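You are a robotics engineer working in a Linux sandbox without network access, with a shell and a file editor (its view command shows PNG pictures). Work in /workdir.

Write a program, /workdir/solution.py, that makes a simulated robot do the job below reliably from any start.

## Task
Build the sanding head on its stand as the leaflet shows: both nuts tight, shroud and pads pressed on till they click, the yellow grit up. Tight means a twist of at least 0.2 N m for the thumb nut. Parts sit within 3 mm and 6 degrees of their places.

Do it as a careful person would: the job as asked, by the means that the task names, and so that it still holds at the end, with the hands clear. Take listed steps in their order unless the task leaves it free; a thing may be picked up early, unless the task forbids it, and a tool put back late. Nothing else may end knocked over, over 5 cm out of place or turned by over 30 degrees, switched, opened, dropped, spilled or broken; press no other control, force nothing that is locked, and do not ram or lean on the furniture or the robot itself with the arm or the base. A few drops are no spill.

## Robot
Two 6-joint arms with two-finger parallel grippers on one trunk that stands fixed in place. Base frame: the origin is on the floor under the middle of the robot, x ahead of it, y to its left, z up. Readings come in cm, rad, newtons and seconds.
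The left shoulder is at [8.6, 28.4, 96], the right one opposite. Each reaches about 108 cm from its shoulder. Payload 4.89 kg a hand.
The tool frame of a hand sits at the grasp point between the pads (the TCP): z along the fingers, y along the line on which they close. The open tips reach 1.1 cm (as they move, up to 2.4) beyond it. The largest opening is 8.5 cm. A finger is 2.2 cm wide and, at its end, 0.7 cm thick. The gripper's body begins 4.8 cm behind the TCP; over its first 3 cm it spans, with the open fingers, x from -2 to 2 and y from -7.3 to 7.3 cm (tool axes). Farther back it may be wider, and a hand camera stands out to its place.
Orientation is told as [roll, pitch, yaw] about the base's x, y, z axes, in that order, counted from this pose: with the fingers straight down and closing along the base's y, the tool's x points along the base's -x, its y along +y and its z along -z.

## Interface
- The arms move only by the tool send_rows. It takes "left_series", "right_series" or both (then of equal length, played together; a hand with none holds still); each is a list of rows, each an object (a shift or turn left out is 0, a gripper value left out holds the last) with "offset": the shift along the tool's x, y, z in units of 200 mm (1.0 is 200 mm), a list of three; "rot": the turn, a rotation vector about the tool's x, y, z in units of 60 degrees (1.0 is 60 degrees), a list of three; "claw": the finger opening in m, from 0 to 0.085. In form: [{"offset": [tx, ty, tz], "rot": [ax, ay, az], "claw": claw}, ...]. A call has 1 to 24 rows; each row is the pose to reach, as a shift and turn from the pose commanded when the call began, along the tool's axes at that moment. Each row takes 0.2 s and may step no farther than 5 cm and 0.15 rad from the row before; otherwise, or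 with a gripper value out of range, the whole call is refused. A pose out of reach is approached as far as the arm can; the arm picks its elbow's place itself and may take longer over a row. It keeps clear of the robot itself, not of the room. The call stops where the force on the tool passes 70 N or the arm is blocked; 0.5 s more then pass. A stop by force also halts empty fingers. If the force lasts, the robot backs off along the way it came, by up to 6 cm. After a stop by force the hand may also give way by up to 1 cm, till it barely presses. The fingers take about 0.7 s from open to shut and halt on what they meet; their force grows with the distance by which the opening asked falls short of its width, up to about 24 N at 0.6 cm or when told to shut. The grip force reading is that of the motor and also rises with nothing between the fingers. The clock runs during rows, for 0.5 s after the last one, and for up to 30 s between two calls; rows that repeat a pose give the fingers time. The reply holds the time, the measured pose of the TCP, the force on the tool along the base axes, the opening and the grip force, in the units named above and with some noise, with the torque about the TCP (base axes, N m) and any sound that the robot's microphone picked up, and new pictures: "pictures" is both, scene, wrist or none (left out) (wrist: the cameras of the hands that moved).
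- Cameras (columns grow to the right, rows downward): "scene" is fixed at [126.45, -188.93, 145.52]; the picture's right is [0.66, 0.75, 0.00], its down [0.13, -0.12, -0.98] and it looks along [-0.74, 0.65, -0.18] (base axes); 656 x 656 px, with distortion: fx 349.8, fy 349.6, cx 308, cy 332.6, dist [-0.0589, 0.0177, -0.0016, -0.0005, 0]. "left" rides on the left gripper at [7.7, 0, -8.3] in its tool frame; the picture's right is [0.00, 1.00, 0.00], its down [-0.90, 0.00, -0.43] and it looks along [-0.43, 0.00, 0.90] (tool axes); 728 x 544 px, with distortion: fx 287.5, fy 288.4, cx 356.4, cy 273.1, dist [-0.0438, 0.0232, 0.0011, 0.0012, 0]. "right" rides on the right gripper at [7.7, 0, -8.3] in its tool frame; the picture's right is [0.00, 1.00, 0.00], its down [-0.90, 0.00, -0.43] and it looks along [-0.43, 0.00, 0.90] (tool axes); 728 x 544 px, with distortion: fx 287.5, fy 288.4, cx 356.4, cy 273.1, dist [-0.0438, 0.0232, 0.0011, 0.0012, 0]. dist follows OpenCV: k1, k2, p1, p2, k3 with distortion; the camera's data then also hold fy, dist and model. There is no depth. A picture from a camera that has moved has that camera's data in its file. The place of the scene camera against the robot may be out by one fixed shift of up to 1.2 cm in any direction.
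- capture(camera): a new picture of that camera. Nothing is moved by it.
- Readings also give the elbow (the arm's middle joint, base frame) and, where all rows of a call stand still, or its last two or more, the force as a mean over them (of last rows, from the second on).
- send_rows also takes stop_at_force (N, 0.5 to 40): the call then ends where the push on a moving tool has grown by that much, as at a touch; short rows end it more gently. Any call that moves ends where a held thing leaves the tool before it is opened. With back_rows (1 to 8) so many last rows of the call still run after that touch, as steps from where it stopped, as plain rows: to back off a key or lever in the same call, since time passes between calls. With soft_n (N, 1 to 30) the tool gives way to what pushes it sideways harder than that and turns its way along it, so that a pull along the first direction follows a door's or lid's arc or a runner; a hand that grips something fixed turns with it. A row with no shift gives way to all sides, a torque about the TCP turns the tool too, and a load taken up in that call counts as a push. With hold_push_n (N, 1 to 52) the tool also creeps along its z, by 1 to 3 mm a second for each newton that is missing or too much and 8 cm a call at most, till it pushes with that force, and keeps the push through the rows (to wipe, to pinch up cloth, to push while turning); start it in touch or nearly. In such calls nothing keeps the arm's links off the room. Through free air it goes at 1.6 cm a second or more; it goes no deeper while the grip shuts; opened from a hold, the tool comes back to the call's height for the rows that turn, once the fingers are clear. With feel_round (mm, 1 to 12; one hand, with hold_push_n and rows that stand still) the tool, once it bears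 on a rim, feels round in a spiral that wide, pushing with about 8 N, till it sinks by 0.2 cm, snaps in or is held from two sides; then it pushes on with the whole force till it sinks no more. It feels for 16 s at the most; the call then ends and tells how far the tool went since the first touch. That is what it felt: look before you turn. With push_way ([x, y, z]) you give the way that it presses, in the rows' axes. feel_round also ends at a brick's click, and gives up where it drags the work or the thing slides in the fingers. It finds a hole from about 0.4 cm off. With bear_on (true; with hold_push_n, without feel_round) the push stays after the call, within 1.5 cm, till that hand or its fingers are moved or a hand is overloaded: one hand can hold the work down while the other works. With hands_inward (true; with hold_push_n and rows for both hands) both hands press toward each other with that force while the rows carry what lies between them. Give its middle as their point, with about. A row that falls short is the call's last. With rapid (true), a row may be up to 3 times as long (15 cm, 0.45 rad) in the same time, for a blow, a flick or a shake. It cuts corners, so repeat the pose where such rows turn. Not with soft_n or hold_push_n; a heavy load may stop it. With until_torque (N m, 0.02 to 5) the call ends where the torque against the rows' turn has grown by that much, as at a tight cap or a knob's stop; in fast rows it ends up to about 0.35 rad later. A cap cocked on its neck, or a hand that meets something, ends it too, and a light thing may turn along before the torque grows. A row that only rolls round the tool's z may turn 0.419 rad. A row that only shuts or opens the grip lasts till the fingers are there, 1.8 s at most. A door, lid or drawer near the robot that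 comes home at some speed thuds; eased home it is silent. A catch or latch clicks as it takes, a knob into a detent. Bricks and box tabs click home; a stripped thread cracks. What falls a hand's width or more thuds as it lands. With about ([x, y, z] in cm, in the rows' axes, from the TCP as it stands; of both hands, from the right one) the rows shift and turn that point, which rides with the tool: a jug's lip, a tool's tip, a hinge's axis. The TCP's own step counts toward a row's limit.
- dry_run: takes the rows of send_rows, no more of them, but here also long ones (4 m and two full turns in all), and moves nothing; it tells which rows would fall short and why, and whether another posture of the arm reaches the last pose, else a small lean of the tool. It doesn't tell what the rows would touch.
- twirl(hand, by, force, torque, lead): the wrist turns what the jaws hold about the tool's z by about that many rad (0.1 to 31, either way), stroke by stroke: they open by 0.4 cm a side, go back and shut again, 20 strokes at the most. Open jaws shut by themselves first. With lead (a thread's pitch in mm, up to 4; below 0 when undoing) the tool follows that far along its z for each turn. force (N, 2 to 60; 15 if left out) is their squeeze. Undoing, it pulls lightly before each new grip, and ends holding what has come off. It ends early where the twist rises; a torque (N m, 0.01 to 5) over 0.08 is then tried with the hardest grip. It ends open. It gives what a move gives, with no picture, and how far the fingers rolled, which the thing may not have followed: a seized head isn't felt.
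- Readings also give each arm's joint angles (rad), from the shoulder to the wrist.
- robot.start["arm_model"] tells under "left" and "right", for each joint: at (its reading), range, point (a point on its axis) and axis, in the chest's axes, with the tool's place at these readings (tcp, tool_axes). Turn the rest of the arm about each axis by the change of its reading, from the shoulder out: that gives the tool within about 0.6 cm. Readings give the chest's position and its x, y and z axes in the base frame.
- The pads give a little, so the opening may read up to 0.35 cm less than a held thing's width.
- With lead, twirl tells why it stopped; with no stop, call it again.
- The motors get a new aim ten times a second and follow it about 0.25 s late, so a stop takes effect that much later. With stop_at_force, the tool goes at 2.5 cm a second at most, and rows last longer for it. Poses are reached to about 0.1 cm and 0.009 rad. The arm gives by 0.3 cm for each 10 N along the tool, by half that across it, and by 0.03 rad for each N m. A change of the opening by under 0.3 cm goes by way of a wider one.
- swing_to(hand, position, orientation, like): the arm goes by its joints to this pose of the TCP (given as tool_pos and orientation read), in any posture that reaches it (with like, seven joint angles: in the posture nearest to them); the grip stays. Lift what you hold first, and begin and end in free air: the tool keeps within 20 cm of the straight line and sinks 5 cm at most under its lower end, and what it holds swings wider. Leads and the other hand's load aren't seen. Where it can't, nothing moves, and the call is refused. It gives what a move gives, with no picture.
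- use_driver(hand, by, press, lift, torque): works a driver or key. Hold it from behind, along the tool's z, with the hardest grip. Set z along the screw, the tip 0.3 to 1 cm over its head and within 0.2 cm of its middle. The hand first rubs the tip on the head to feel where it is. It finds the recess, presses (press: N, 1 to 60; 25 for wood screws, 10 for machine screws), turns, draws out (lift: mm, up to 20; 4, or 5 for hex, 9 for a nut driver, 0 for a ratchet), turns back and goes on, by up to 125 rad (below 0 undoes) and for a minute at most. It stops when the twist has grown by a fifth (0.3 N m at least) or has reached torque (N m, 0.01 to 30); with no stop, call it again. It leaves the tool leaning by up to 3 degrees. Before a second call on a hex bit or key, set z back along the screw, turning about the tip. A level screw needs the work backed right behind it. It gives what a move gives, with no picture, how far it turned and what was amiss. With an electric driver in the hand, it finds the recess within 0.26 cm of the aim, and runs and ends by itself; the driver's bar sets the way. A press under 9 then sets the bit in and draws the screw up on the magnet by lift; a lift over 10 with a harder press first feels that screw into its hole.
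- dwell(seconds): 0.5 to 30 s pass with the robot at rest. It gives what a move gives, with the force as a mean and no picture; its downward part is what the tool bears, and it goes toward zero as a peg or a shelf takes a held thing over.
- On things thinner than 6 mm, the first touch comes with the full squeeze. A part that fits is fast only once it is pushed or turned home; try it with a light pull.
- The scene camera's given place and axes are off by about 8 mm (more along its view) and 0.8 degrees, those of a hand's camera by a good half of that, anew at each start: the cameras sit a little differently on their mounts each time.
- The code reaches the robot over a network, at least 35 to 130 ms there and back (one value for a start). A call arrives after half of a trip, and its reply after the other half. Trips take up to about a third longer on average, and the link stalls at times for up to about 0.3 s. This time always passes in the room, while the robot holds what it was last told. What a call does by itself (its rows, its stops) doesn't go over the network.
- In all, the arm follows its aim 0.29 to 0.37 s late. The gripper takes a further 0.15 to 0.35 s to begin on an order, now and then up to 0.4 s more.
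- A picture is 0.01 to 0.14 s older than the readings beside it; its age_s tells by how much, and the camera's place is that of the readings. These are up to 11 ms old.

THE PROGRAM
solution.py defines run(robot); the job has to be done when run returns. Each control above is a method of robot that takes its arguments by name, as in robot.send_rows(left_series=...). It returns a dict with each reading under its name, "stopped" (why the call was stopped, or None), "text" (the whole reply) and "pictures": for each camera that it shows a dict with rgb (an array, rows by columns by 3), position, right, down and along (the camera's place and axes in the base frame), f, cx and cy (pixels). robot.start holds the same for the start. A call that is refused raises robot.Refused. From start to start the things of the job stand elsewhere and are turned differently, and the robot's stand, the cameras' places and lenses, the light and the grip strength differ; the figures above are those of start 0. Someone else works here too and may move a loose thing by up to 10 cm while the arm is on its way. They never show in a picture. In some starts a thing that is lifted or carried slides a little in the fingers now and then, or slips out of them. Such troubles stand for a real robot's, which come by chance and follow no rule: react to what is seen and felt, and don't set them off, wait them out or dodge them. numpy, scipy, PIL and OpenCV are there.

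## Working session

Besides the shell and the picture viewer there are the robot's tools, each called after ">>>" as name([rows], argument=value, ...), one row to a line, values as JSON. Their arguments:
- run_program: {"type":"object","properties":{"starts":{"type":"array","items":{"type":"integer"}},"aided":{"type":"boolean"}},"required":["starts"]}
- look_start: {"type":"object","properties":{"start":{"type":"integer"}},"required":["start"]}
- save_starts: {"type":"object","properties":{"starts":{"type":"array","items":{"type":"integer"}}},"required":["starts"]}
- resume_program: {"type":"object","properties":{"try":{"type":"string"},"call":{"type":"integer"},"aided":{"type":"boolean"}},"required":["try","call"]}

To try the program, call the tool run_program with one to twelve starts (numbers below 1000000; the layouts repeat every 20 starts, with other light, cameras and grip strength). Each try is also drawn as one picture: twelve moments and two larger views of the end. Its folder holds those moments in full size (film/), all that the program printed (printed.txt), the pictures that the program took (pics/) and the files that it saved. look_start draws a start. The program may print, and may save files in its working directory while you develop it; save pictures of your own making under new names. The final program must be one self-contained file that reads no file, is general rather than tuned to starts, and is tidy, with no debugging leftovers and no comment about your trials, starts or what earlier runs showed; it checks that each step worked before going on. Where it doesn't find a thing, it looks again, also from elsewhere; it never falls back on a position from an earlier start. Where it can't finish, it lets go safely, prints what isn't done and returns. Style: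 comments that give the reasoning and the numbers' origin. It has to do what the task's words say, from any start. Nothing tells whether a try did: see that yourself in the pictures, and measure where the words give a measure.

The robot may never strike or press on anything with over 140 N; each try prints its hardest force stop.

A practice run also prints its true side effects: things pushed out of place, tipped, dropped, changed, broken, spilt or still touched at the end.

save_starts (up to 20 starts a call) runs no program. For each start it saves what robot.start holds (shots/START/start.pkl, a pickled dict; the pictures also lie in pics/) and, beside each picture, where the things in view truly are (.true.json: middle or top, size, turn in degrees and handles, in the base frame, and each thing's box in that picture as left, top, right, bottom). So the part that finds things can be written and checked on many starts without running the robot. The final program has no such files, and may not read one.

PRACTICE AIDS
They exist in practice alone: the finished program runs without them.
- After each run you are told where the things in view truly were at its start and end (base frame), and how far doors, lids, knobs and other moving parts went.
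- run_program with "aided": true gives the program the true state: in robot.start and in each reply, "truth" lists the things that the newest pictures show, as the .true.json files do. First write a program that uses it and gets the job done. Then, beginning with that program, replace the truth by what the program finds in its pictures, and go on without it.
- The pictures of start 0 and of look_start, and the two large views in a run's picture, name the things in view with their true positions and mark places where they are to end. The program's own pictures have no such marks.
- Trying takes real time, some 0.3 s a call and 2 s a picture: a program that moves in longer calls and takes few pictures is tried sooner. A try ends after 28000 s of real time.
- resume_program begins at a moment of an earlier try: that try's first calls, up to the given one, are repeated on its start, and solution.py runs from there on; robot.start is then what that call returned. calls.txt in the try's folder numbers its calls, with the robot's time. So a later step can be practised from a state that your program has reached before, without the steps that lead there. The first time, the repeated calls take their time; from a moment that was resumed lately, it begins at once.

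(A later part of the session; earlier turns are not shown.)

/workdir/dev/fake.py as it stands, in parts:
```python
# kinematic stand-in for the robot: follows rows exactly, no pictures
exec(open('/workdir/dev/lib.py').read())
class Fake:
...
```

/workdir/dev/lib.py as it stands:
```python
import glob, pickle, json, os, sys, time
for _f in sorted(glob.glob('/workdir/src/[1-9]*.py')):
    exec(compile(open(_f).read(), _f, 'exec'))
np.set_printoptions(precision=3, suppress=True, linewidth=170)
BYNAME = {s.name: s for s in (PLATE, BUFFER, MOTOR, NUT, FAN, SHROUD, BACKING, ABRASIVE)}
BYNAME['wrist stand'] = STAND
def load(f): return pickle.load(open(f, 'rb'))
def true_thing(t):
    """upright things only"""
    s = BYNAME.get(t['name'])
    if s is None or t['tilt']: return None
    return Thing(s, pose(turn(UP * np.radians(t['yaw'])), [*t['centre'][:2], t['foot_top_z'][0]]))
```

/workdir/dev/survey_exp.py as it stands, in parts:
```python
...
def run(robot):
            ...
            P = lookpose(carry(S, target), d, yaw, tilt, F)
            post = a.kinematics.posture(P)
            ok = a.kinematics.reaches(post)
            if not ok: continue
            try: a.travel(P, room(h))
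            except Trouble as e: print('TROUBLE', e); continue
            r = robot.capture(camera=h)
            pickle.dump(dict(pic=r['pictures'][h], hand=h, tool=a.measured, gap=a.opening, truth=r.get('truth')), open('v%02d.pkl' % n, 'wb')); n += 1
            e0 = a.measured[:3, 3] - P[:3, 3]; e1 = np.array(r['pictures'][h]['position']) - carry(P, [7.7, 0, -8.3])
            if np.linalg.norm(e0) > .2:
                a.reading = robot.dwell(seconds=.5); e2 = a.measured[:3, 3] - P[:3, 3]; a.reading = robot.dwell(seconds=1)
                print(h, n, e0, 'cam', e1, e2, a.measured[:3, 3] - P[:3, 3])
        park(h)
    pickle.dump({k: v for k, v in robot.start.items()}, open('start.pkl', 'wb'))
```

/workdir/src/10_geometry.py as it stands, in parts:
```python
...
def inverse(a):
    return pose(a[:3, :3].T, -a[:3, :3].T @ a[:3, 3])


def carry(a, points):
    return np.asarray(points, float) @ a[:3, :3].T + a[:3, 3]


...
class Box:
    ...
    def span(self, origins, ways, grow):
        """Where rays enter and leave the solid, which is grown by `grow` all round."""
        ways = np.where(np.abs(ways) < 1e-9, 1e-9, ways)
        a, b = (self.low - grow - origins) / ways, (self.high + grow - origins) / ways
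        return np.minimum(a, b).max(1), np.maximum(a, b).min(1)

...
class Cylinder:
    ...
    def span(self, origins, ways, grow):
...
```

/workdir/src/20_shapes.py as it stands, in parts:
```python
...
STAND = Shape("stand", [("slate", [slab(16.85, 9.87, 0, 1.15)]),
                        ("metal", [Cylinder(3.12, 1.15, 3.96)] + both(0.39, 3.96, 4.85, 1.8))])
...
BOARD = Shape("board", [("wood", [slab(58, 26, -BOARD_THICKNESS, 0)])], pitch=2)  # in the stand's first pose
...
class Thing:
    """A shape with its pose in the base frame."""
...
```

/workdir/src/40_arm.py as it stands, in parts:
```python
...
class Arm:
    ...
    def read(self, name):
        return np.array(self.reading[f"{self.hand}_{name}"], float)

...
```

>>> run_program(starts=[3,19,0,2,4,8,9,10,14,15,17,18], aided=true)

```text
start 3: the program ran to its end; ended at 63 s after 39 calls; force stops 0; side effects: none; picture: runs/011_start3/film.png
truly, at the start (base frame, cm): adapter plate middle [67.7, 15.6, 78.1], turned -134.0 degrees; air motor middle [58.8, 22.5, 80.6], turned 30.0 degrees; rubber buffer middle [48.7, 4.8, 75.0], turned 140.0 degrees; rubber buffer middle [89.1, -25.6, 75.1], turned -176.0 degrees; dust fan middle [86.7, -2.8, 75.8], turned -134.0 degrees; thumb nut middle [68.3, -7.5, 76.0], turned -102.0 degrees; thumb nut middle [57.1, 9.1, 76.0], turned -83.0 degrees; dust shroud middle [104.5, -6.2, 75.3], turned 133.0 degrees; backing pad middle [89.4, -14.6, 75.9], turned 136.0 degrees; abrasive pad middle [81.7, -18.7, 76.5], turned -45.0 degrees; leaflet middle [85.2, 29.4, 87.3], turned -42.0 degrees; wrist stand middle [73.2, 1.8, 77.7], turned -45.0 degrees; sanding head kit board middle [73.2, 1.8, 75.0], turned -45.0 degrees
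truly, at the end (base frame, cm): adapter plate middle [67.7, 15.6, 78.1], turned -134.0 degrees; air motor middle [58.8, 22.5, 80.6], turned 30.0 degrees; rubber buffer middle [48.7, 4.8, 75.0], turned 140.0 degrees; rubber buffer middle [89.1, -25.6, 75.1], turned -176.0 degrees; dust fan middle [86.7, -2.8, 75.8], turned -134.0 degrees; thumb nut middle [68.3, -7.5, 76.0], turned -102.0 degrees; thumb nut middle [57.1, 9.1, 76.0], turned -83.0 degrees; dust shroud middle [104.5, -6.2, 75.3], turned 133.0 degrees; backing pad middle [89.4, -14.6, 75.9], turned 136.0 degrees; abrasive pad middle [81.7, -18.7, 76.5], turned -45.0 degrees
truly, parts that move: sander head turns from 0 (shut) to 70 (open) degrees: -0 at the start, -0 to -0 on the way, -0 at the end
left 1 [ 0.04 -0.21 -0.11] cam [ 0.1  -0.12 -0.1 ] [ 0.05 -0.2  -0.1 ] [ 0.05 -0.2  -0.1 ]
right 7 [-0.27  0.22 -0.38] cam [-0.26  0.28 -0.42] [-0.27  0.19 -0.38] [-0.27  0.19 -0.38]
right 8 [0.07 0.16 0.22] cam [0.09 0.18 0.17] [0.08 0.15 0.21] [0.08 0.15 0.21]
right 9 [ 0.37 -0.13  0.34] cam [ 0.28 -0.06  0.34] [ 0.39 -0.15  0.35] [ 0.39 -0.15  0.35]
right 10 [-0.12  0.17 -0.09] cam [-0.05  0.21 -0.13] [-0.09  0.16 -0.02] [-0.09  0.16 -0.02]

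start 19: the program ran to its end; ended at 63 s after 43 calls; force stops 0; side effects: none; picture: runs/011_start19/film.png
truly, at the start (base frame, cm): adapter plate middle [37.0, 25.6, 78.1], turned 81.0 degrees; air motor middle [55.8, 32.0, 80.6], turned -128.0 degrees; rubber buffer middle [46.0, -17.9, 76.3], turned 54.0 degrees; rubber buffer middle [32.0, -4.8, 75.1], turned -114.0 degrees; dust fan middle [31.2, -19.1, 74.6], turned 151.0 degrees; thumb nut middle [58.6, 13.2, 76.0], turned 122.0 degrees; thumb nut middle [32.0, -12.2, 74.8], turned -6.0 degrees; dust shroud middle [42.5, -26.1, 76.1], turned -2.0 degrees; backing pad middle [55.2, -23.5, 75.9], turned -16.0 degrees; abrasive pad middle [39.5, -16.0, 76.5], turned -90.0 degrees; plain stile middle [70.5, -45.4, 74.9], turned 0.0 degrees; door rail middle [66.5, -37.8, 74.9], turned 0.0 degrees; drilled hinge stile middle [70.5, -53.0, 74.9], turned 0.0 degrees; wrist stand middle [48.0, 4.5, 77.7], turned -90.0 degrees; cup hinge middle [82.0, -37.5, 77.1], turned -90.0 degrees; door rail middle [66.5, -30.2, 74.9], turned 0.0 degrees
truly, at the end (base frame, cm): adapter plate middle [37.0, 25.6, 78.1], turned 81.0 degrees; air motor middle [55.8, 32.0, 80.6], turned -128.0 degrees; rubber buffer middle [46.0, -17.9, 76.3], turned 54.0 degrees; rubber buffer middle [32.0, -4.8, 75.1], turned -114.0 degrees; dust fan middle [31.2, -19.1, 74.6], turned 151.0 degrees; thumb nut middle [58.6, 13.2, 76.0], turned 122.0 degrees; thumb nut middle [32.0, -12.2, 74.8], turned -6.0 degrees; dust shroud middle [42.5, -26.1, 76.1], turned -2.0 degrees; backing pad middle [55.2, -23.5, 75.9], turned -16.0 degrees; abrasive pad middle [39.5, -16.0, 76.5], turned -90.0 degrees
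left 1 [ 0.07 -0.28  0.09] cam [ 0.1  -0.14  0.11] [ 0.08 -0.29  0.08] [ 0.08 -0.29  0.08]
left 3 [ 0.25  0.29 -0.07] cam [ 0.23  0.33 -0.03] [ 0.25  0.3  -0.06] [ 0.25  0.3  -0.06]
left 4 [-0.25 -0.05 -0.08] cam [-0.24  0.01 -0.06] [-0.25 -0.05 -0.07] [-0.25 -0.05 -0.08]
left 5 [-0.19  0.05 -0.05] cam [-0.12  0.13 -0.04] [-0.18  0.05 -0.07] [-0.18  0.05 -0.06]
left 6 [-0.2  -0.03 -0.04] cam [-0.15  0.06 -0.01] [-0.2  -0.03 -0.04] [-0.2  -0.03 -0.04]
left 7 [-0.27  0.06 -0.16] cam [-0.24  0.15 -0.17] [-0.27  0.07 -0.17] [-0.27  0.07 -0.17]

start 0: the program ran to its end; ended at 80 s after 51 calls; force stops 0; side effects: none; picture: runs/011_start0/film.png
truly, at the start (base frame, cm): adapter plate middle [48.7, 21.1, 78.1], turned 26.0 degrees; air motor middle [43.8, 38.8, 79.4], turned 74.0 degrees; rubber buffer middle [61.8, -11.6, 75.1], turned 118.0 degrees; rubber buffer middle [41.9, 7.3, 75.1], turned -92.0 degrees; dust fan middle [78.5, 11.6, 75.8], turned -11.0 degrees; thumb nut middle [60.9, 25.2, 76.0], turned -64.0 degrees; thumb nut middle [48.4, 9.5, 76.0], turned -73.0 degrees; dust shroud middle [88.6, -5.1, 76.1], turned 139.0 degrees; backing pad middle [77.1, -2.1, 75.9], turned -45.0 degrees; abrasive pad middle [71.1, -8.1, 76.5], turned -45.0 degrees; leaflet middle [80.6, 35.4, 87.3], turned -47.0 degrees; wrist stand middle [62.6, 12.4, 77.7], turned -45.0 degrees; sanding head kit board middle [62.6, 12.4, 75.0], turned -45.0 degrees
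truly, at the end (base frame, cm): adapter plate middle [48.7, 21.1, 78.1], turned 26.0 degrees; air motor middle [43.8, 38.8, 79.4], turned 74.0 degrees; rubber buffer middle [61.8, -11.6, 75.1], turned 118.0 degrees; rubber buffer middle [41.9, 7.3, 75.1], turned -92.0 degrees; dust fan middle [78.5, 11.6, 75.8], turned -11.0 degrees; thumb nut middle [60.9, 25.2, 76.0], turned -64.0 degrees; thumb nut middle [48.4, 9.5, 76.0], turned -73.0 degrees; dust shroud middle [88.6, -5.1, 76.1], turned 139.0 degrees; backing pad middle [77.1, -2.1, 75.9], turned -45.0 degrees; abrasive pad middle [71.1, -8.1, 76.5], turned -45.0 degrees
truly, parts that move: sander head turns from 0 (shut) to 70 (open) degrees: -0 at the start, -0 to -0 on the way, -0 at the end
left 1 [ 0.09  0.12 -0.16] cam [ 0.04  0.12 -0.12] [ 0.11  0.12 -0.16] [ 0.11  0.12 -0.16]
left 2 [-0.14 -0.2  -0.01] cam [-0.22 -0.18  0.02] [-0.16 -0.18  0.01] [-0.16 -0.18  0.01]
left 3 [-0.05 -0.24 -0.04] cam [-0.12 -0.25 -0.02] [-0.06 -0.23 -0.02] [-0.06 -0.23 -0.02]
left 7 [-0.19  0.06  0.04] cam [-0.3   0.09  0.07] [-0.18  0.07  0.03] [-0.18  0.07  0.03]
right 8 [-0.37  0.02  0.22] cam [-0.4  -0.03  0.22] [-0.36 -0.02  0.24] [-0.36 -0.02  0.24]
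right 9 [ 0.12  0.22 -0.17] cam [ 0.1   0.17 -0.19] [ 0.15  0.2  -0.19] [ 0.15  0.2  -0.18]
right 10 [-0.04 -0.23  0.17] cam [-0.06 -0.32  0.11] [-0.06 -0.23  0.17] [-0.06 -0.23  0.16]
right 12 [ 0.12 -0.23  0.03] cam [ 0.13 -0.31  0.01] [ 0.12 -0.23  0.04] [ 0.12 -0.24  0.04]
right 13 [ 0.2  -0.26 -0.03] cam [ 0.2  -0.37 -0.04] [ 0.2  -0.25 -0.03] [ 0.2  -0.25 -0.03]
right 14 [-0.33 -0.08  0.02] cam [-0.35 -0.18 -0.01] [-0.3  -0.05  0.01] [-0.3  -0.05  0.01]

start 2: the program ran to its end; ended at 52 s after 33 calls; force stops 0; side effects: none; picture: runs/011_start2/film.png
truly, at the start (base frame, cm): adapter plate middle [50.4, 8.4, 78.1], turned 30.0 degrees; air motor middle [39.5, 13.7, 79.9], turned 53.0 degrees; rubber buffer middle [43.4, -4.2, 75.1], turned -175.0 degrees; rubber buffer middle [50.1, 18.6, 76.3], turned 149.0 degrees; dust fan middle [59.1, -22.6, 74.6], turned 150.0 degrees; thumb nut middle [66.3, -29.8, 74.8], turned 75.0 degrees; thumb nut middle [79.6, -9.9, 76.0], turned 120.0 degrees; dust shroud middle [85.1, -17.8, 76.5], turned 156.0 degrees; backing pad middle [75.1, 1.7, 75.9], turned -49.0 degrees; abrasive pad middle [74.6, -25.8, 76.5], turned -45.0 degrees; leaflet middle [79.8, 20.2, 87.3], turned -42.0 degrees; wrist stand middle [66.1, -5.3, 77.7], turned -45.0 degrees; sanding head kit board middle [66.1, -5.3, 75.0], turned -45.0 degrees
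truly, at the end (base frame, cm): adapter plate middle [50.4, 8.4, 78.1], turned 30.0 degrees; air motor middle [39.5, 13.7, 79.9], turned 53.0 degrees; rubber buffer middle [43.4, -4.2, 75.1], turned -175.0 degrees; rubber buffer middle [50.1, 18.6, 76.3], turned 149.0 degrees; dust fan middle [59.1, -22.6, 74.6], turned 150.0 degrees; thumb nut middle [79.6, -9.9, 76.0], turned 120.0 degrees; dust shroud middle [85.1, -17.8, 76.5], turned 156.0 degrees; backing pad middle [75.1, 1.7, 75.9], turned -49.0 degrees; abrasive pad middle [74.6, -25.8, 76.5], turned -45.0 degrees
truly, parts that move: sander head turns from 0 (shut) to 70 (open) degrees: -0 at the start, -0 to -0 on the way, -0 at the end
left 6 [-0.1   0.19  0.03] cam [-0.26  0.26  0.09] [-0.11  0.18  0.03] [-0.11  0.18  0.03]
right 13 [-0.2   0.03 -0.07] cam [-0.17 -0.01 -0.06] [-0.19  0.03 -0.09] [-0.19  0.03 -0.09]

start 4: the program ran to its end; ended at 47 s after 29 calls; force stops 0; side effects: none; picture: runs/011_start4/film.png
truly, at the start (base frame, cm): adapter plate middle [50.2, -1.7, 78.0], turned -63.0 degrees; air motor middle [49.3, 18.6, 80.6], turned 45.0 degrees; rubber buffer middle [68.1, 10.3, 76.3], turned -47.0 degrees; rubber buffer middle [66.5, 19.3, 76.3], turned 75.0 degrees; dust fan middle [75.3, 8.8, 75.8], turned 73.0 degrees; thumb nut middle [43.5, 22.3, 74.8], turned -156.0 degrees; thumb nut middle [60.0, -14.1, 74.8], turned -77.0 degrees; dust shroud middle [94.6, -8.7, 76.1], turned 157.0 degrees; backing pad middle [90.0, -18.6, 75.6], turned -65.0 degrees; abrasive pad middle [74.6, -18.7, 76.5], turned -45.0 degrees; wrist stand middle [66.1, 1.8, 77.7], turned -45.0 degrees; sanding head kit board middle [66.1, 1.8, 75.0], turned -45.0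 degrees; leaflet middle [86.9, 24.6, 87.3], turned -44.0 degrees
truly, at the end (base frame, cm): adapter plate middle [50.2, -1.7, 78.0], turned -63.0 degrees; air motor middle [49.3, 18.6, 80.6], turned 45.0 degrees; rubber buffer middle [68.1, 10.3, 76.3], turned -47.0 degrees; rubber buffer middle [66.5, 19.3, 76.3], turned 75.0 degrees; dust fan middle [75.3, 8.8, 75.8], turned 73.0 degrees; thumb nut middle [60.0, -14.1, 74.8], turned -77.0 degrees; dust shroud middle [94.6, -8.7, 76.1], turned 157.0 degrees; backing pad middle [90.0, -18.6, 75.6], turned -65.0 degrees; abrasive pad middle [74.6, -18.7, 76.5], turned -45.0 degrees
truly, parts that move: sander head turns from 0 (shut) to 70 (open) degrees: -0 at the start, -0 to -0 on the way, -0 at the end

start 8: the program ran to its end; ended at 54 s after 35 calls; force stops 0; side effects: none; picture: runs/011_start8/film.png
truly, at the start (base frame, cm): adapter plate middle [38.9, 24.1, 76.9], turned -109.0 degrees; air motor middle [45.8, 15.1, 80.6], turned 45.0 degrees; rubber buffer middle [40.0, -1.8, 75.1], turned -46.0 degrees; rubber buffer middle [67.8, -14.4, 76.3], turned 160.0 degrees; dust fan middle [89.4, -26.2, 74.6], turned -114.0 degrees; thumb nut middle [47.9, -8.3, 74.8], turned -129.0 degrees; thumb nut middle [79.7, -27.2, 75.1], turned 147.0 degrees; dust shroud middle [90.9, -9.1, 76.0], turned -109.0 degrees; backing pad middle [78.8, -6.6, 75.9], turned 32.0 degrees; abrasive pad middle [71.1, -22.3, 76.5], turned -45.0 degrees; leaflet middle [77.0, 22.3, 87.3], turned -50.0 degrees; wrist stand middle [62.6, -1.8, 77.7], turned -45.0 degrees; sanding head kit board middle [62.6, -1.8, 75.0], turned -45.0 degrees
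truly, at the end (base frame, cm): adapter plate middle [38.9, 24.1, 76.9], turned -109.0 degrees; air motor middle [45.8, 15.1, 80.6], turned 45.0 degrees; rubber buffer middle [40.0, -1.8, 75.1], turned -46.0 degrees; rubber buffer middle [67.8, -14.4, 76.3], turned 160.0 degrees; dust fan middle [89.4, -26.2, 74.6], turned -114.0 degrees; thumb nut middle [47.9, -8.3, 74.8], turned -129.0 degrees; thumb nut middle [79.7, -27.2, 75.1], turned 147.0 degrees; dust shroud middle [90.9, -9.1, 76.0], turned -109.0 degrees; backing pad middle [78.8, -6.6, 75.9], turned 32.0 degrees; abrasive pad middle [71.1, -22.3, 76.5], turned -45.0 degrees
truly, parts that move: sander head turns from 0 (shut) to 70 (open) degrees: -0 at the start, -0 to -0 on the way, -0 at the end
left 2 [ 0.16 -0.07  0.12] cam [0.18 0.06 0.15] [ 0.15 -0.05  0.13] [ 0.15 -0.05  0.12]
left 3 [-0.18  0.02  0.12] cam [-0.1   0.04  0.15] [-0.18  0.03  0.13] [-0.18  0.03  0.13]
right 8 [ 0.13 -0.12 -0.14] cam [ 0.1  -0.04 -0.21] [ 0.13 -0.12 -0.15] [ 0.13 -0.12 -0.14]

start 9: the program ran to its end; ended at 57 s after 35 calls; force stops 0; side effects: none; picture: runs/011_start9/film.png
truly, at the start (base frame, cm): adapter plate middle [65.7, 22.0, 78.1], turned 163.0 degrees; air motor middle [51.0, 19.7, 80.6], turned -58.0 degrees; rubber buffer middle [96.2, -0.8, 75.0], turned -45.0 degrees; rubber buffer middle [63.9, -6.5, 76.3], turned 82.0 degrees; dust fan middle [75.8, 13.9, 75.8], turned -17.0 degrees; thumb nut middle [55.8, -3.7, 74.8], turned -99.0 degrees; thumb nut middle [77.6, -27.0, 74.8], turned 174.0 degrees; dust shroud middle [94.7, -21.1, 76.0], turned 135.0 degrees; backing pad middle [85.6, -8.5, 75.9], turned -132.0 degrees; abrasive pad middle [81.7, -18.7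, 76.5], turned -45.0 degrees; wrist stand middle [73.2, 1.8, 77.7], turned -45.0 degrees; leaflet middle [91.4, 24.8, 87.3], turned -51.0 degrees; sanding head kit board middle [73.2, 1.8, 75.0], turned -45.0 degrees
truly, at the end (base frame, cm): adapter plate middle [65.7, 22.0, 78.1], turned 163.0 degrees; air motor middle [51.0, 19.7, 80.6], turned -58.0 degrees; rubber buffer middle [96.2, -0.8, 75.0], turned -45.0 degrees; rubber buffer middle [63.9, -6.5, 76.3], turned 82.0 degrees; dust fan middle [75.8, 13.9, 75.8], turned -17.0 degrees; thumb nut middle [55.8, -3.7, 74.8], turned -99.0 degrees; dust shroud middle [94.7, -21.1, 76.0], turned 135.0 degrees; backing pad middle [85.6, -8.5, 75.9], turned -132.0 degrees; abrasive pad middle [81.7, -18.7, 76.5], turned -45.0 degrees
right 7 [ 0.1   0.21 -0.09] cam [ 0.18  0.21 -0.16] [ 0.13  0.17 -0.13] [ 0.13  0.18 -0.13]
right 8 [-0.05 -0.09 -0.27] cam [ 0.04 -0.11 -0.33] [-0.02 -0.11 -0.28] [-0.02 -0.11 -0.28]
right 10 [ 0.15  0.08 -0.16] cam [ 0.21  0.06 -0.17] [ 0.17  0.06 -0.14] [ 0.17  0.06 -0.15]

start 10: the program ran to its end; ended at 49 s after 31 calls; force stops 0; side effects: none; picture: runs/011_start10/film.png
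truly, at the start (base frame, cm): adapter plate middle [45.0, 19.0, 78.1], turned -130.0 degrees; air motor middle [34.1, 35.9, 76.9], turned 32.0 degrees; rubber buffer middle [65.1, -15.2, 75.1], turned -127.0 degrees; rubber buffer middle [69.0, -17.1, 75.1], turned -23.0 degrees; dust fan middle [92.6, 13.2, 74.6], turned 64.0 degrees; thumb nut middle [61.7, 30.1, 76.0], turned 88.0 degrees; thumb nut middle [63.1, 24.9, 76.0], turned -70.0 degrees; dust shroud middle [80.0, 2.6, 76.5], turned 27.0 degrees; backing pad middle [73.3, 16.5, 75.9], turned 132.0 degrees; abrasive pad middle [71.1, -8.1, 76.5], turned -45.0 degrees; leaflet middle [79.4, 37.9, 87.3], turned -40.0 degrees; wrist stand middle [62.6, 12.4, 77.7], turned -45.0 degrees; sanding head kit board middle [62.6, 12.4, 75.0], turned -45.0 degrees
truly, at the end (base frame, cm): adapter plate middle [45.0, 19.0, 78.1], turned -130.0 degrees; air motor middle [34.1, 35.9, 76.9], turned 32.0 degrees; rubber buffer middle [65.1, -15.2, 75.1], turned -127.0 degrees; rubber buffer middle [69.0, -17.1, 75.1], turned -23.0 degrees; dust fan middle [92.6, 13.2, 74.6], turned 64.0 degrees; thumb nut middle [61.7, 30.1, 76.0], turned 88.0 degrees; thumb nut middle [63.1, 24.9, 76.0], turned -70.0 degrees; dust shroud middle [80.0, 2.6, 76.5], turned 27.0 degrees; backing pad middle [73.3, 16.5, 75.9], turned 132.0 degrees; abrasive pad middle [71.1, -8.1, 76.5], turned -45.0 degrees

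start 14: the program ran to its end; ended at 45 s after 29 calls; force stops 0; side effects: none; picture: runs/011_start14/film.png
truly, at the start (base frame, cm): adapter plate middle [52.0, 8.8, 78.1], turned 45.0 degrees; air motor middle [47.8, 18.2, 80.6], turned -148.0 degrees; rubber buffer middle [47.7, -3.0, 76.3], turned 142.0 degrees; rubber buffer middle [63.3, -17.3, 76.3], turned 150.0 degrees; dust fan middle [88.9, -21.7, 74.6], turned -34.0 degrees; thumb nut middle [42.9, 24.2, 74.8], turned 109.0 degrees; thumb nut middle [67.8, -28.8, 74.8], turned 32.0 degrees; dust shroud middle [78.6, -12.3, 76.5], turned -94.0 degrees; backing pad middle [80.5, -26.6, 75.6], turned 44.0 degrees; abrasive pad middle [71.1, -22.3, 76.5], turned -45.0 degrees; wrist stand middle [62.6, -1.8, 77.7], turned -45.0 degrees; sanding head kit board middle [62.6, -1.8, 75.0], turned -45.0 degrees; leaflet middle [82.6, 22.2, 87.3], turned -55.0 degrees
truly, at the end (base frame, cm): adapter plate middle [52.0, 8.8, 78.1], turned 45.0 degrees; air motor middle [47.8, 18.2, 80.6], turned -148.0 degrees; rubber buffer middle [47.7, -3.0, 76.3], turned 142.0 degrees; rubber buffer middle [63.3, -17.3, 76.3], turned 150.0 degrees; dust fan middle [88.9, -21.7, 74.6], turned -34.0 degrees; thumb nut middle [42.9, 24.2, 74.8], turned 109.0 degrees; dust shroud middle [78.6, -12.3, 76.5], turned -94.0 degrees; backing pad middle [80.5, -26.6, 75.6], turned 44.0 degrees; abrasive pad middle [71.1, -22.3, 76.5], turned -45.0 degrees
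truly, parts that move: sander head turns from 0 (shut) to 70 (open) degrees: -0 at the start, -0 to -0 on the way, -0 at the end

start 15: the program ran to its end; ended at 50 s after 31 calls; force stops 0; side effects: none; picture: runs/011_start15/film.png
truly, at the start (base frame, cm): adapter plate middle [52.0, 15.9, 78.1], turned 45.0 degrees; air motor middle [46.8, 28.7, 80.6], turned 175.0 degrees; rubber buffer middle [84.9, -0.7, 76.3], turned 72.0 degrees; rubber buffer middle [64.6, -10.7, 76.3], turned 19.0 degrees; dust fan middle [76.7, -22.6, 75.6], turned 140.0 degrees; thumb nut middle [77.9, 3.2, 76.0], turned -9.0 degrees; thumb nut middle [54.7, -11.6, 74.8], turned -112.0 degrees; dust shroud middle [92.5, -6.1, 76.0], turned -73.0 degrees; backing pad middle [70.6, 11.3, 75.9], turned 134.0 degrees; abrasive pad middle [71.1, -15.2, 76.5], turned -45.0 degrees; leaflet middle [82.3, 27.2, 87.3], turned -39.0 degrees; wrist stand middle [62.6, 5.3, 77.7], turned -45.0 degrees; sanding head kit board middle [62.6, 5.3, 75.0], turned -45.0 degrees
truly, at the end (base frame, cm): adapter plate middle [52.0, 15.9, 78.1], turned 45.0 degrees; air motor middle [46.8, 28.7, 80.6], turned 175.0 degrees; rubber buffer middle [84.9, -0.7, 76.3], turned 72.0 degrees; rubber buffer middle [64.6, -10.7, 76.3], turned 19.0 degrees; dust fan middle [76.7, -22.6, 75.6], turned 140.0 degrees; thumb nut middle [77.9, 3.2, 76.0], turned -9.0 degrees; thumb nut middle [54.7, -11.6, 74.8], turned -112.0 degrees; dust shroud middle [92.5, -6.1, 76.0], turned -73.0 degrees; backing pad middle [70.6, 11.3, 75.9], turned 134.0 degrees; abrasive pad middle [71.1, -15.2, 76.5], turned -45.0 degrees

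start 17: the program ran to its end; ended at 62 s after 41 calls; force stops 0; side effects: none; picture: runs/011_start17/film.png
truly, at the start (base frame, cm): adapter plate middle [55.5, 5.3, 78.1], turned 45.0 degrees; air motor middle [40.2, 21.8, 76.9], turned -149.0 degrees; rubber buffer middle [48.6, -5.0, 76.3], turned -13.0 degrees; rubber buffer middle [67.3, -31.1, 75.1], turned 176.0 degrees; dust fan middle [79.8, -5.0, 75.8], turned -70.0 degrees; thumb nut middle [43.2, -2.8, 74.8], turned -29.0 degrees; thumb nut middle [72.0, -33.8, 74.8], turned 153.0 degrees; dust shroud middle [95.4, -13.6, 76.0], turned 160.0 degrees; backing pad middle [78.7, -17.0, 75.9], turned -53.0 degrees; abrasive pad middle [74.6, -25.8, 76.5], turned -45.0 degrees; leaflet middle [83.4, 20.2, 87.3], turned -44.0 degrees; wrist stand middle [66.1, -5.3, 77.7], turned -45.0 degrees; sanding head kit board middle [66.1, -5.3, 75.0], turned -45.0 degrees
truly, at the end (base frame, cm): adapter plate middle [55.5, 5.3, 78.1], turned 45.0 degrees; air motor middle [40.2, 21.8, 76.9], turned -149.0 degrees; rubber buffer middle [48.6, -5.0, 76.3], turned -13.0 degrees; rubber buffer middle [67.3, -31.1, 75.1], turned 176.0 degrees; dust fan middle [79.8, -5.0, 75.8], turned -70.0 degrees; thumb nut middle [43.2, -2.8, 74.8], turned -29.0 degrees; thumb nut middle [72.0, -33.8, 74.8], turned 153.0 degrees; dust shroud middle [95.4, -13.6, 76.0], turned 160.0 degrees; backing pad middle [78.7, -17.0, 75.9], turned -53.0 degrees; abrasive pad middle [74.6, -25.8, 76.5], turned -45.0 degrees
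left 2 [-0.11 -0.13 -0.21] cam [-0.03 -0.07 -0.18] [-0.11 -0.14 -0.23] [-0.11 -0.14 -0.23]
right 7 [-0.24 -0.15  0.2 ] cam [-0.25 -0.02  0.17] [-0.25 -0.16  0.22] [-0.25 -0.16  0.22]
right 8 [-0.16  0.18 -0.01] cam [-0.1   0.22 -0.03] [-0.15  0.17 -0.02] [-0.15  0.17 -0.02]
right 10 [ 0.17  0.14 -0.07] cam [ 0.21  0.2  -0.09] [ 0.18  0.11 -0.07] [ 0.18  0.11 -0.07]
right 11 [ 0.21  0.17 -0.09] cam [ 0.24  0.2  -0.13] [ 0.2   0.17 -0.09] [ 0.2   0.17 -0.09]
right 12 [ 0.21  0.18 -0.2 ] cam [ 0.28  0.24 -0.22] [ 0.2   0.19 -0.2 ] [ 0.2   0.19 -0.2 ]

start 18: the program ran to its end; ended at 48 s after 29 calls; force stops 0; side effects: none; picture: runs/011_start18/film.png
truly, at the start (base frame, cm): adapter plate middle [55.5, 6.7, 78.1], turned 51.0 degrees; air motor middle [46.7, 28.9, 76.9], turned 47.0 degrees; rubber buffer middle [77.1, 13.7, 76.3], turned -133.0 degrees; rubber buffer middle [72.1, 19.9, 76.3], turned -75.0 degrees; dust fan middle [65.3, -4.6, 75.8], turned 31.0 degrees; thumb nut middle [80.7, -8.0, 76.0], turned -15.0 degrees; thumb nut middle [96.3, -17.7, 75.0], turned 43.0 degrees; dust shroud middle [93.8, -7.9, 76.5], turned 128.0 degrees; backing pad middle [87.7, -12.7, 75.9], turned -45.0 degrees; abrasive pad middle [81.7, -18.7, 76.5], turned -45.0 degrees; leaflet middle [95.4, 23.1, 87.3], turned -47.0 degrees; wrist stand middle [73.2, 1.8, 77.7], turned -45.0 degrees; sanding head kit board middle [73.2, 1.8, 75.0], turned -45.0 degrees
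truly, at the end (base frame, cm): adapter plate middle [55.5, 6.7, 78.1], turned 51.0 degrees; air motor middle [46.7, 28.9, 76.9], turned 47.0 degrees; rubber buffer middle [77.1, 13.7, 76.3], turned -133.0 degrees; rubber buffer middle [72.1, 19.9, 76.3], turned -75.0 degrees; dust fan middle [65.3, -4.6, 75.8], turned 31.0 degrees; thumb nut middle [80.7, -8.0, 76.0], turned -15.0 degrees; thumb nut middle [96.3, -17.7, 75.0], turned 43.0 degrees; dust shroud middle [93.8, -7.9, 76.5], turned 128.0 degrees; backing pad middle [87.7, -12.7, 75.9], turned -45.0 degrees; abrasive pad middle [81.7, -18.7, 76.5], turned -45.0 degrees
```

```bash
cd /workdir; cat > dev/grid.py <<'EOF'
import sys,pickle,cv2,numpy as np
# usage: grid.py out cols scale crop_rows files...
out,cols,scale,rows=sys.argv[1],int(sys.argv[2]),float(sys.argv[3]),int(sys.argv[4])
ims=[]
for f in sys.argv[5:]:
    im=pickle.load(open(f,'rb'))['pic']['rgb'][:,:,::-1] if f.endswith('pkl') else cv2.imread(f)
    im=cv2.resize(im[:rows],None,fx=scale,fy=scale,interpolation=cv2.INTER_AREA if scale<1 else cv2.INTER_CUBIC)
    cv2.putText(im,'/'.join(f.split('/')[-2:])[-28:],(4,14),0,.45,(0,0,255),1); ims.append(im)
h=max(i.shape[0] for i in ims); w=max(i.shape[1] for i in ims)
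ims=[np.pad(i,((0,h-i.shape[0]),(0,w-i.shape[1]),(0,0))) for i in ims]
while len(ims)%cols: ims.append(ims[0]*0)
cv2.imwrite(out,np.vstack([np.hstack(ims[i:i+cols]) for i in range(0,len(ims),cols)]))
EOF
python3 dev/grid.py pics/g.png 2 1 400 runs/010_start16/v00.pkl runs/010_start16/v06.pkl runs/011_start19/v01.pkl runs/011_start19/v07.pkl runs/011_start9/v01.pkl runs/011_start9/v06.pkl
```

```text
(no output)
```

View /workdir/pics/g.png

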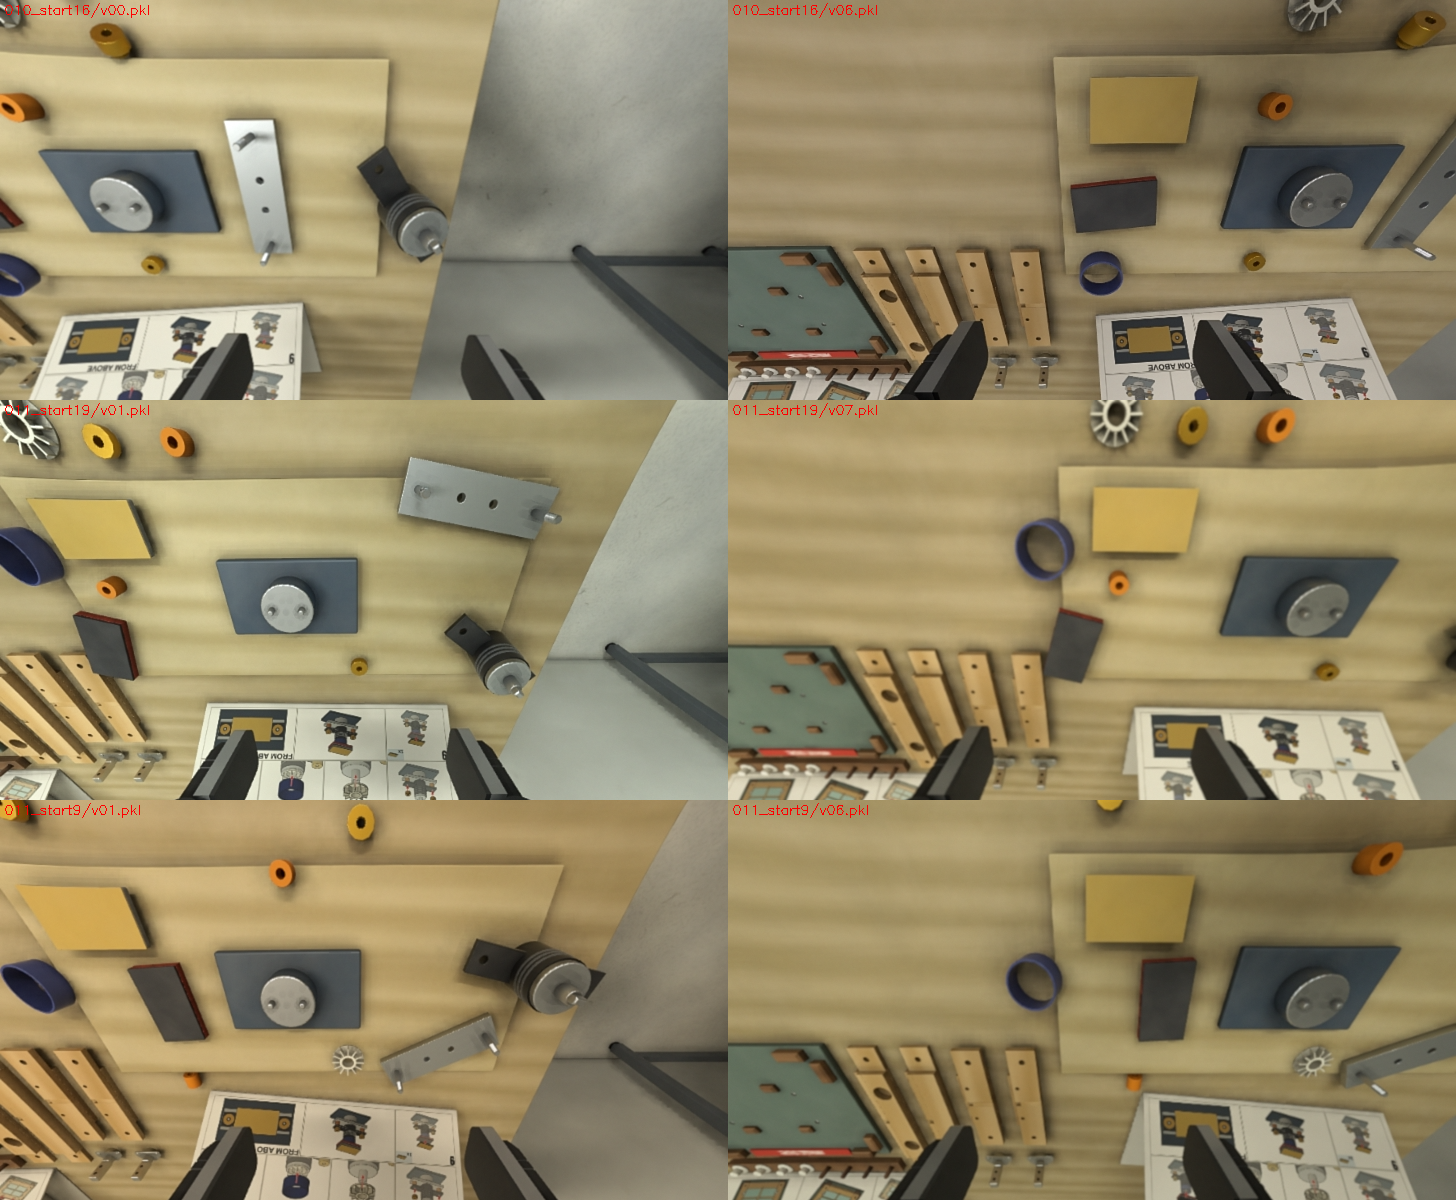

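```bash
cd /workdir; cat > dev/colstat.py <<'EOF'
exec(open('/workdir/dev/lib.py').read())
import matplotlib
EOF
python3 -c "import matplotlib; print(matplotlib.__version__)"; python3 -c "import sklearn" ; python3 -c "import cv2,scipy,numpy; print(cv2.__version__,scipy.__version__,numpy.__version__)"
cat > dev/colstat.py <<'EOF'
exec(open('/workdir/dev/lib.py').read())
def rays(p):
    yy,xx=np.mgrid[0:544:2,0:728:2]; K=np.array([[p['f'],0,p['cx']],[0,p['fy'],p['cy']],[0,0,1]])
    n=cv2.undistortPoints(np.stack([xx,yy],-1).reshape(-1,1,2).astype(np.float32),K,np.array(p['dist'])).reshape(-1,2)
    return np.c_[n,np.ones(len(n))]@np.array([p['right'],p['down'],p['along']])
data={}
for d in sorted(glob.glob('runs/01[01]_start*')):
    if d in('runs/010_start3','runs/010_start19'): continue
    for f in sorted(glob.glob(d+'/v*.pkl'))[::2]:
        v=load(f); p=v['pic']; W=rays(p); O=np.array(p['position'])
        things=[t for t in map(true_thing,v['truth']) if t]
        st=[t for t in things if t.shape is STAND][0]; things.append(Thing(BOARD,st.at))
        depth=np.full(len(W),1e9); lab=np.full(len(W),-1); names=[]
        for t in things:
            I=inverse(t.at); o=np.tile(carry(I,O),(len(W),1)); w=W@I[:3,:3].T
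            for s,c in zip(t.shape.solids,t.shape.colours):
                a,b=s.span(o,w,0); hit=(b>a)&(a>0)&(a<depth)
                for h in t.shape.holes:
                    a2,b2=h.span(o,w,0.01); hit&=~((a2<=a)&(b2>=b))
                depth[hit]=a[hit]; lab[hit]=len(names); names.append(t.shape.name+':'+c)
        lab=lab.reshape(272,364); lab[160:]=-1
        rgb=p['rgb'][::2,::2].astype(float)
        wood=np.median(rgb[lab==len(names)-1],0)
        print(f[5:],wood, end=' | ') if f.endswith(('v00.pkl','v08.pkl')) else 0
        for i,n in enumerate(names):
            m=ndimage.binary_erosion(lab==i,iterations=1 if 'red' in n or 'navy' in n or 'buffer' in n or 'nut' in n else 2)
            if m.sum()>8:
                L=np.log((rgb[m]+8)/(wood+8)); L=L[np.random.permutation(len(L))[:150]]
                data.setdefault(n,[]).append(np.c_[L[:,0]-L[:,1],L[:,2]-L[:,1],L[:,1]])
print()
pickle.dump(data,open('/tmp/w/col.pkl','wb'))
for n,d in data.items():
    a=np.vstack(d); m=np.array([np.median(x,0) for x in d])
    print('%-24s'%n,len(d),'r-g',np.percentile(m[:,0],[2,50,98]),'b-g',np.percentile(m[:,1],[2,50,98]),'g',np.percentile(m[:,2],[2,50,98]),'| px',np.percentile(a,[10,90],axis=0).T.ravel())
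im=np.full((900,1400,3),255,np.uint8)
cols={}
for k,(n,d) in enumerate(data.items()):
    c=tuple(int(x) for x in cv2.applyColorMap(np.array([[k*255//len(data)]],np.uint8),cv2.COLORMAP_HSV)[0,0]*(0.6 if k%2 else 1)); cv2.putText(im,n,(5,20+18*k),0,.55,c,2)
    for x in np.vstack(d)[::6]:
        cv2.circle(im,(int(330+x[0]*300),int(480-x[1]*300)),1,c,-1); cv2.circle(im,(int(1200+x[2]*200),int(480-x[1]*300)),1,c,-1)
cv2.imwrite('pics/col.png',im)
EOF
python3 dev/colstat.py
```

```text
4.12.0 1.16.1 2.3.5
010_start1/v00.pkl [190. 173. 123.] | 010_start1/v08.pkl [170. 158. 110.] | 010_start16/v00.pkl [198. 182. 134.] | 010_start16/v08.pkl [148. 133.  97.] | 011_start0/v00.pkl [205. 184. 123.] | 011_start0/v08.pkl [159. 139.  92.] | 011_start10/v00.pkl [165. 155. 110.] | 011_start10/v08.pkl [158. 136.  90.] | 011_start14/v00.pkl [216. 194. 142.] | 011_start14/v08.pkl [188. 151. 103.] | 011_start15/v00.pkl [153. 140.  99.] | 011_start15/v08.pkl [151. 141. 100.] | 011_start17/v00.pkl [155. 138.  98.] | 011_start17/v08.pkl [143. 129.  91.] | 011_start18/v00.pkl [196. 174. 120.] | 011_start18/v08.pkl [147. 131.  88.] | 011_start19/v00.pkl [188. 177. 128.] | 011_start19/v08.pkl [168. 151. 102.] | 011_start2/v00.pkl [159. 138.  95.] | 011_start2/v08.pkl [158. 137.  95.] | 011_start3/v00.pkl [199. 172. 122.] | 011_start3/v08.pkl [159. 149. 111.] | 011_start4/v00.pkl [201. 175. 121.] | 011_start4/v08.pkl [159. 135.  85.] | 011_start8/v00.pkl [174. 159. 111.] | 011_start8/v08.pkl [175. 156. 106.] | 011_start9/v00.pkl [194. 168. 113.] | 011_start9/v08.pkl [143. 129.  87.] | 
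adapter plate:metal      124 r-g [-0.114 -0.098 -0.015] b-g [0.038 0.25  0.308] g [-0.532 -0.238  0.347] | px [-0.115 -0.015  0.04   0.28  -0.513  0.122]
rubber buffer:orange     111 r-g [0.052 0.387 0.451] b-g [-0.868 -0.622 -0.035] g [-1.027 -0.472 -0.057] | px [ 0.034  0.501 -0.921 -0.013 -1.268 -0.114]
dust fan:metal           96 r-g [-0.076 -0.055 -0.025] b-g [0.071 0.168 0.219] g [-1.072 -0.34   0.364] | px [-0.075 -0.005  0.045  0.222 -0.954  0.24 ]
thumb nut:brass          103 r-g [-0.071  0.152  0.195] b-g [-0.809 -0.716 -0.004] g [-0.754 -0.309  0.349] | px [ 0.     0.256 -1.088 -0.005 -0.916  0.255]
dust shroud:navy         29 r-g [-0.123 -0.099 -0.041] b-g [0.38  0.595 0.654] g [-1.325 -1.22  -0.619] | px [-0.152 -0.006  0.118  0.719 -1.55  -0.459]
backing pad:red          56 r-g [-0.053  0.476  0.689] b-g [-0.11   0.015  0.257] g [-1.81  -1.432 -0.365] | px [ 0.006  0.691 -0.084  0.157 -1.755 -0.458]
backing pad:dark         63 r-g [-0.094 -0.082 -0.03 ] b-g [0.196 0.276 0.297] g [-1.327 -0.776 -0.605] | px [-0.098 -0.064  0.251  0.296 -0.896 -0.628]
stand:slate              97 r-g [-0.201 -0.179 -0.156] b-g [0.334 0.37  0.399] g [-0.734 -0.617 -0.503] | px [-0.21  -0.146  0.331  0.398 -0.793 -0.426]
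stand:metal              114 r-g [-0.132 -0.096 -0.077] b-g [0.239 0.262 0.336] g [-0.518 -0.072  0.44 ] | px [-0.15  -0.085  0.241  0.344 -0.916  0.304]
board:wood               97 r-g [-0.009 -0.002  0.004] b-g [-0.005  0.008  0.018] g [-0.025  0.007  0.038] | px [-0.014  0.015 -0.028  0.038 -0.199  0.137]
abrasive pad:yellow      28 r-g [0.057 0.067 0.074] b-g [-0.286 -0.267 -0.247] g [0.014 0.097 0.252] | px [ 0.055  0.075 -0.29  -0.235  0.007  0.234]
abrasive pad:metal       14 r-g [-0.066 -0.019  0.039] b-g [-0.085  0.138  0.194] g [-1.551 -0.822 -0.552] | px [-0.064  0.047 -0.083  0.187 -1.474 -0.559]
air motor:dark           43 r-g [-0.09  -0.058 -0.002] b-g [0.024 0.199 0.269] g [-1.508 -1.115 -0.775] | px [-0.102 -0.     0.035  0.275 -1.442 -0.716]
air motor:metal          21 r-g [-0.108 -0.1   -0.061] b-g [0.191 0.243 0.264] g [-1.005 -0.297 -0.175] | px [-0.111 -0.072  0.211  0.267 -0.618 -0.128]Traceback (most recent call last):
  File "<string>", line 1, in <module>
    import matplotlib; print(matplotlib.__version__)
    ^^^^^^^^^^^^^^^^^
ModuleNotFoundError: No module named 'matplotlib'
Traceback (most recent call last):
  File "<string>", line 1, in <module>
    import sklearn
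ModuleNotFoundError: No module named 'sklearn'
```

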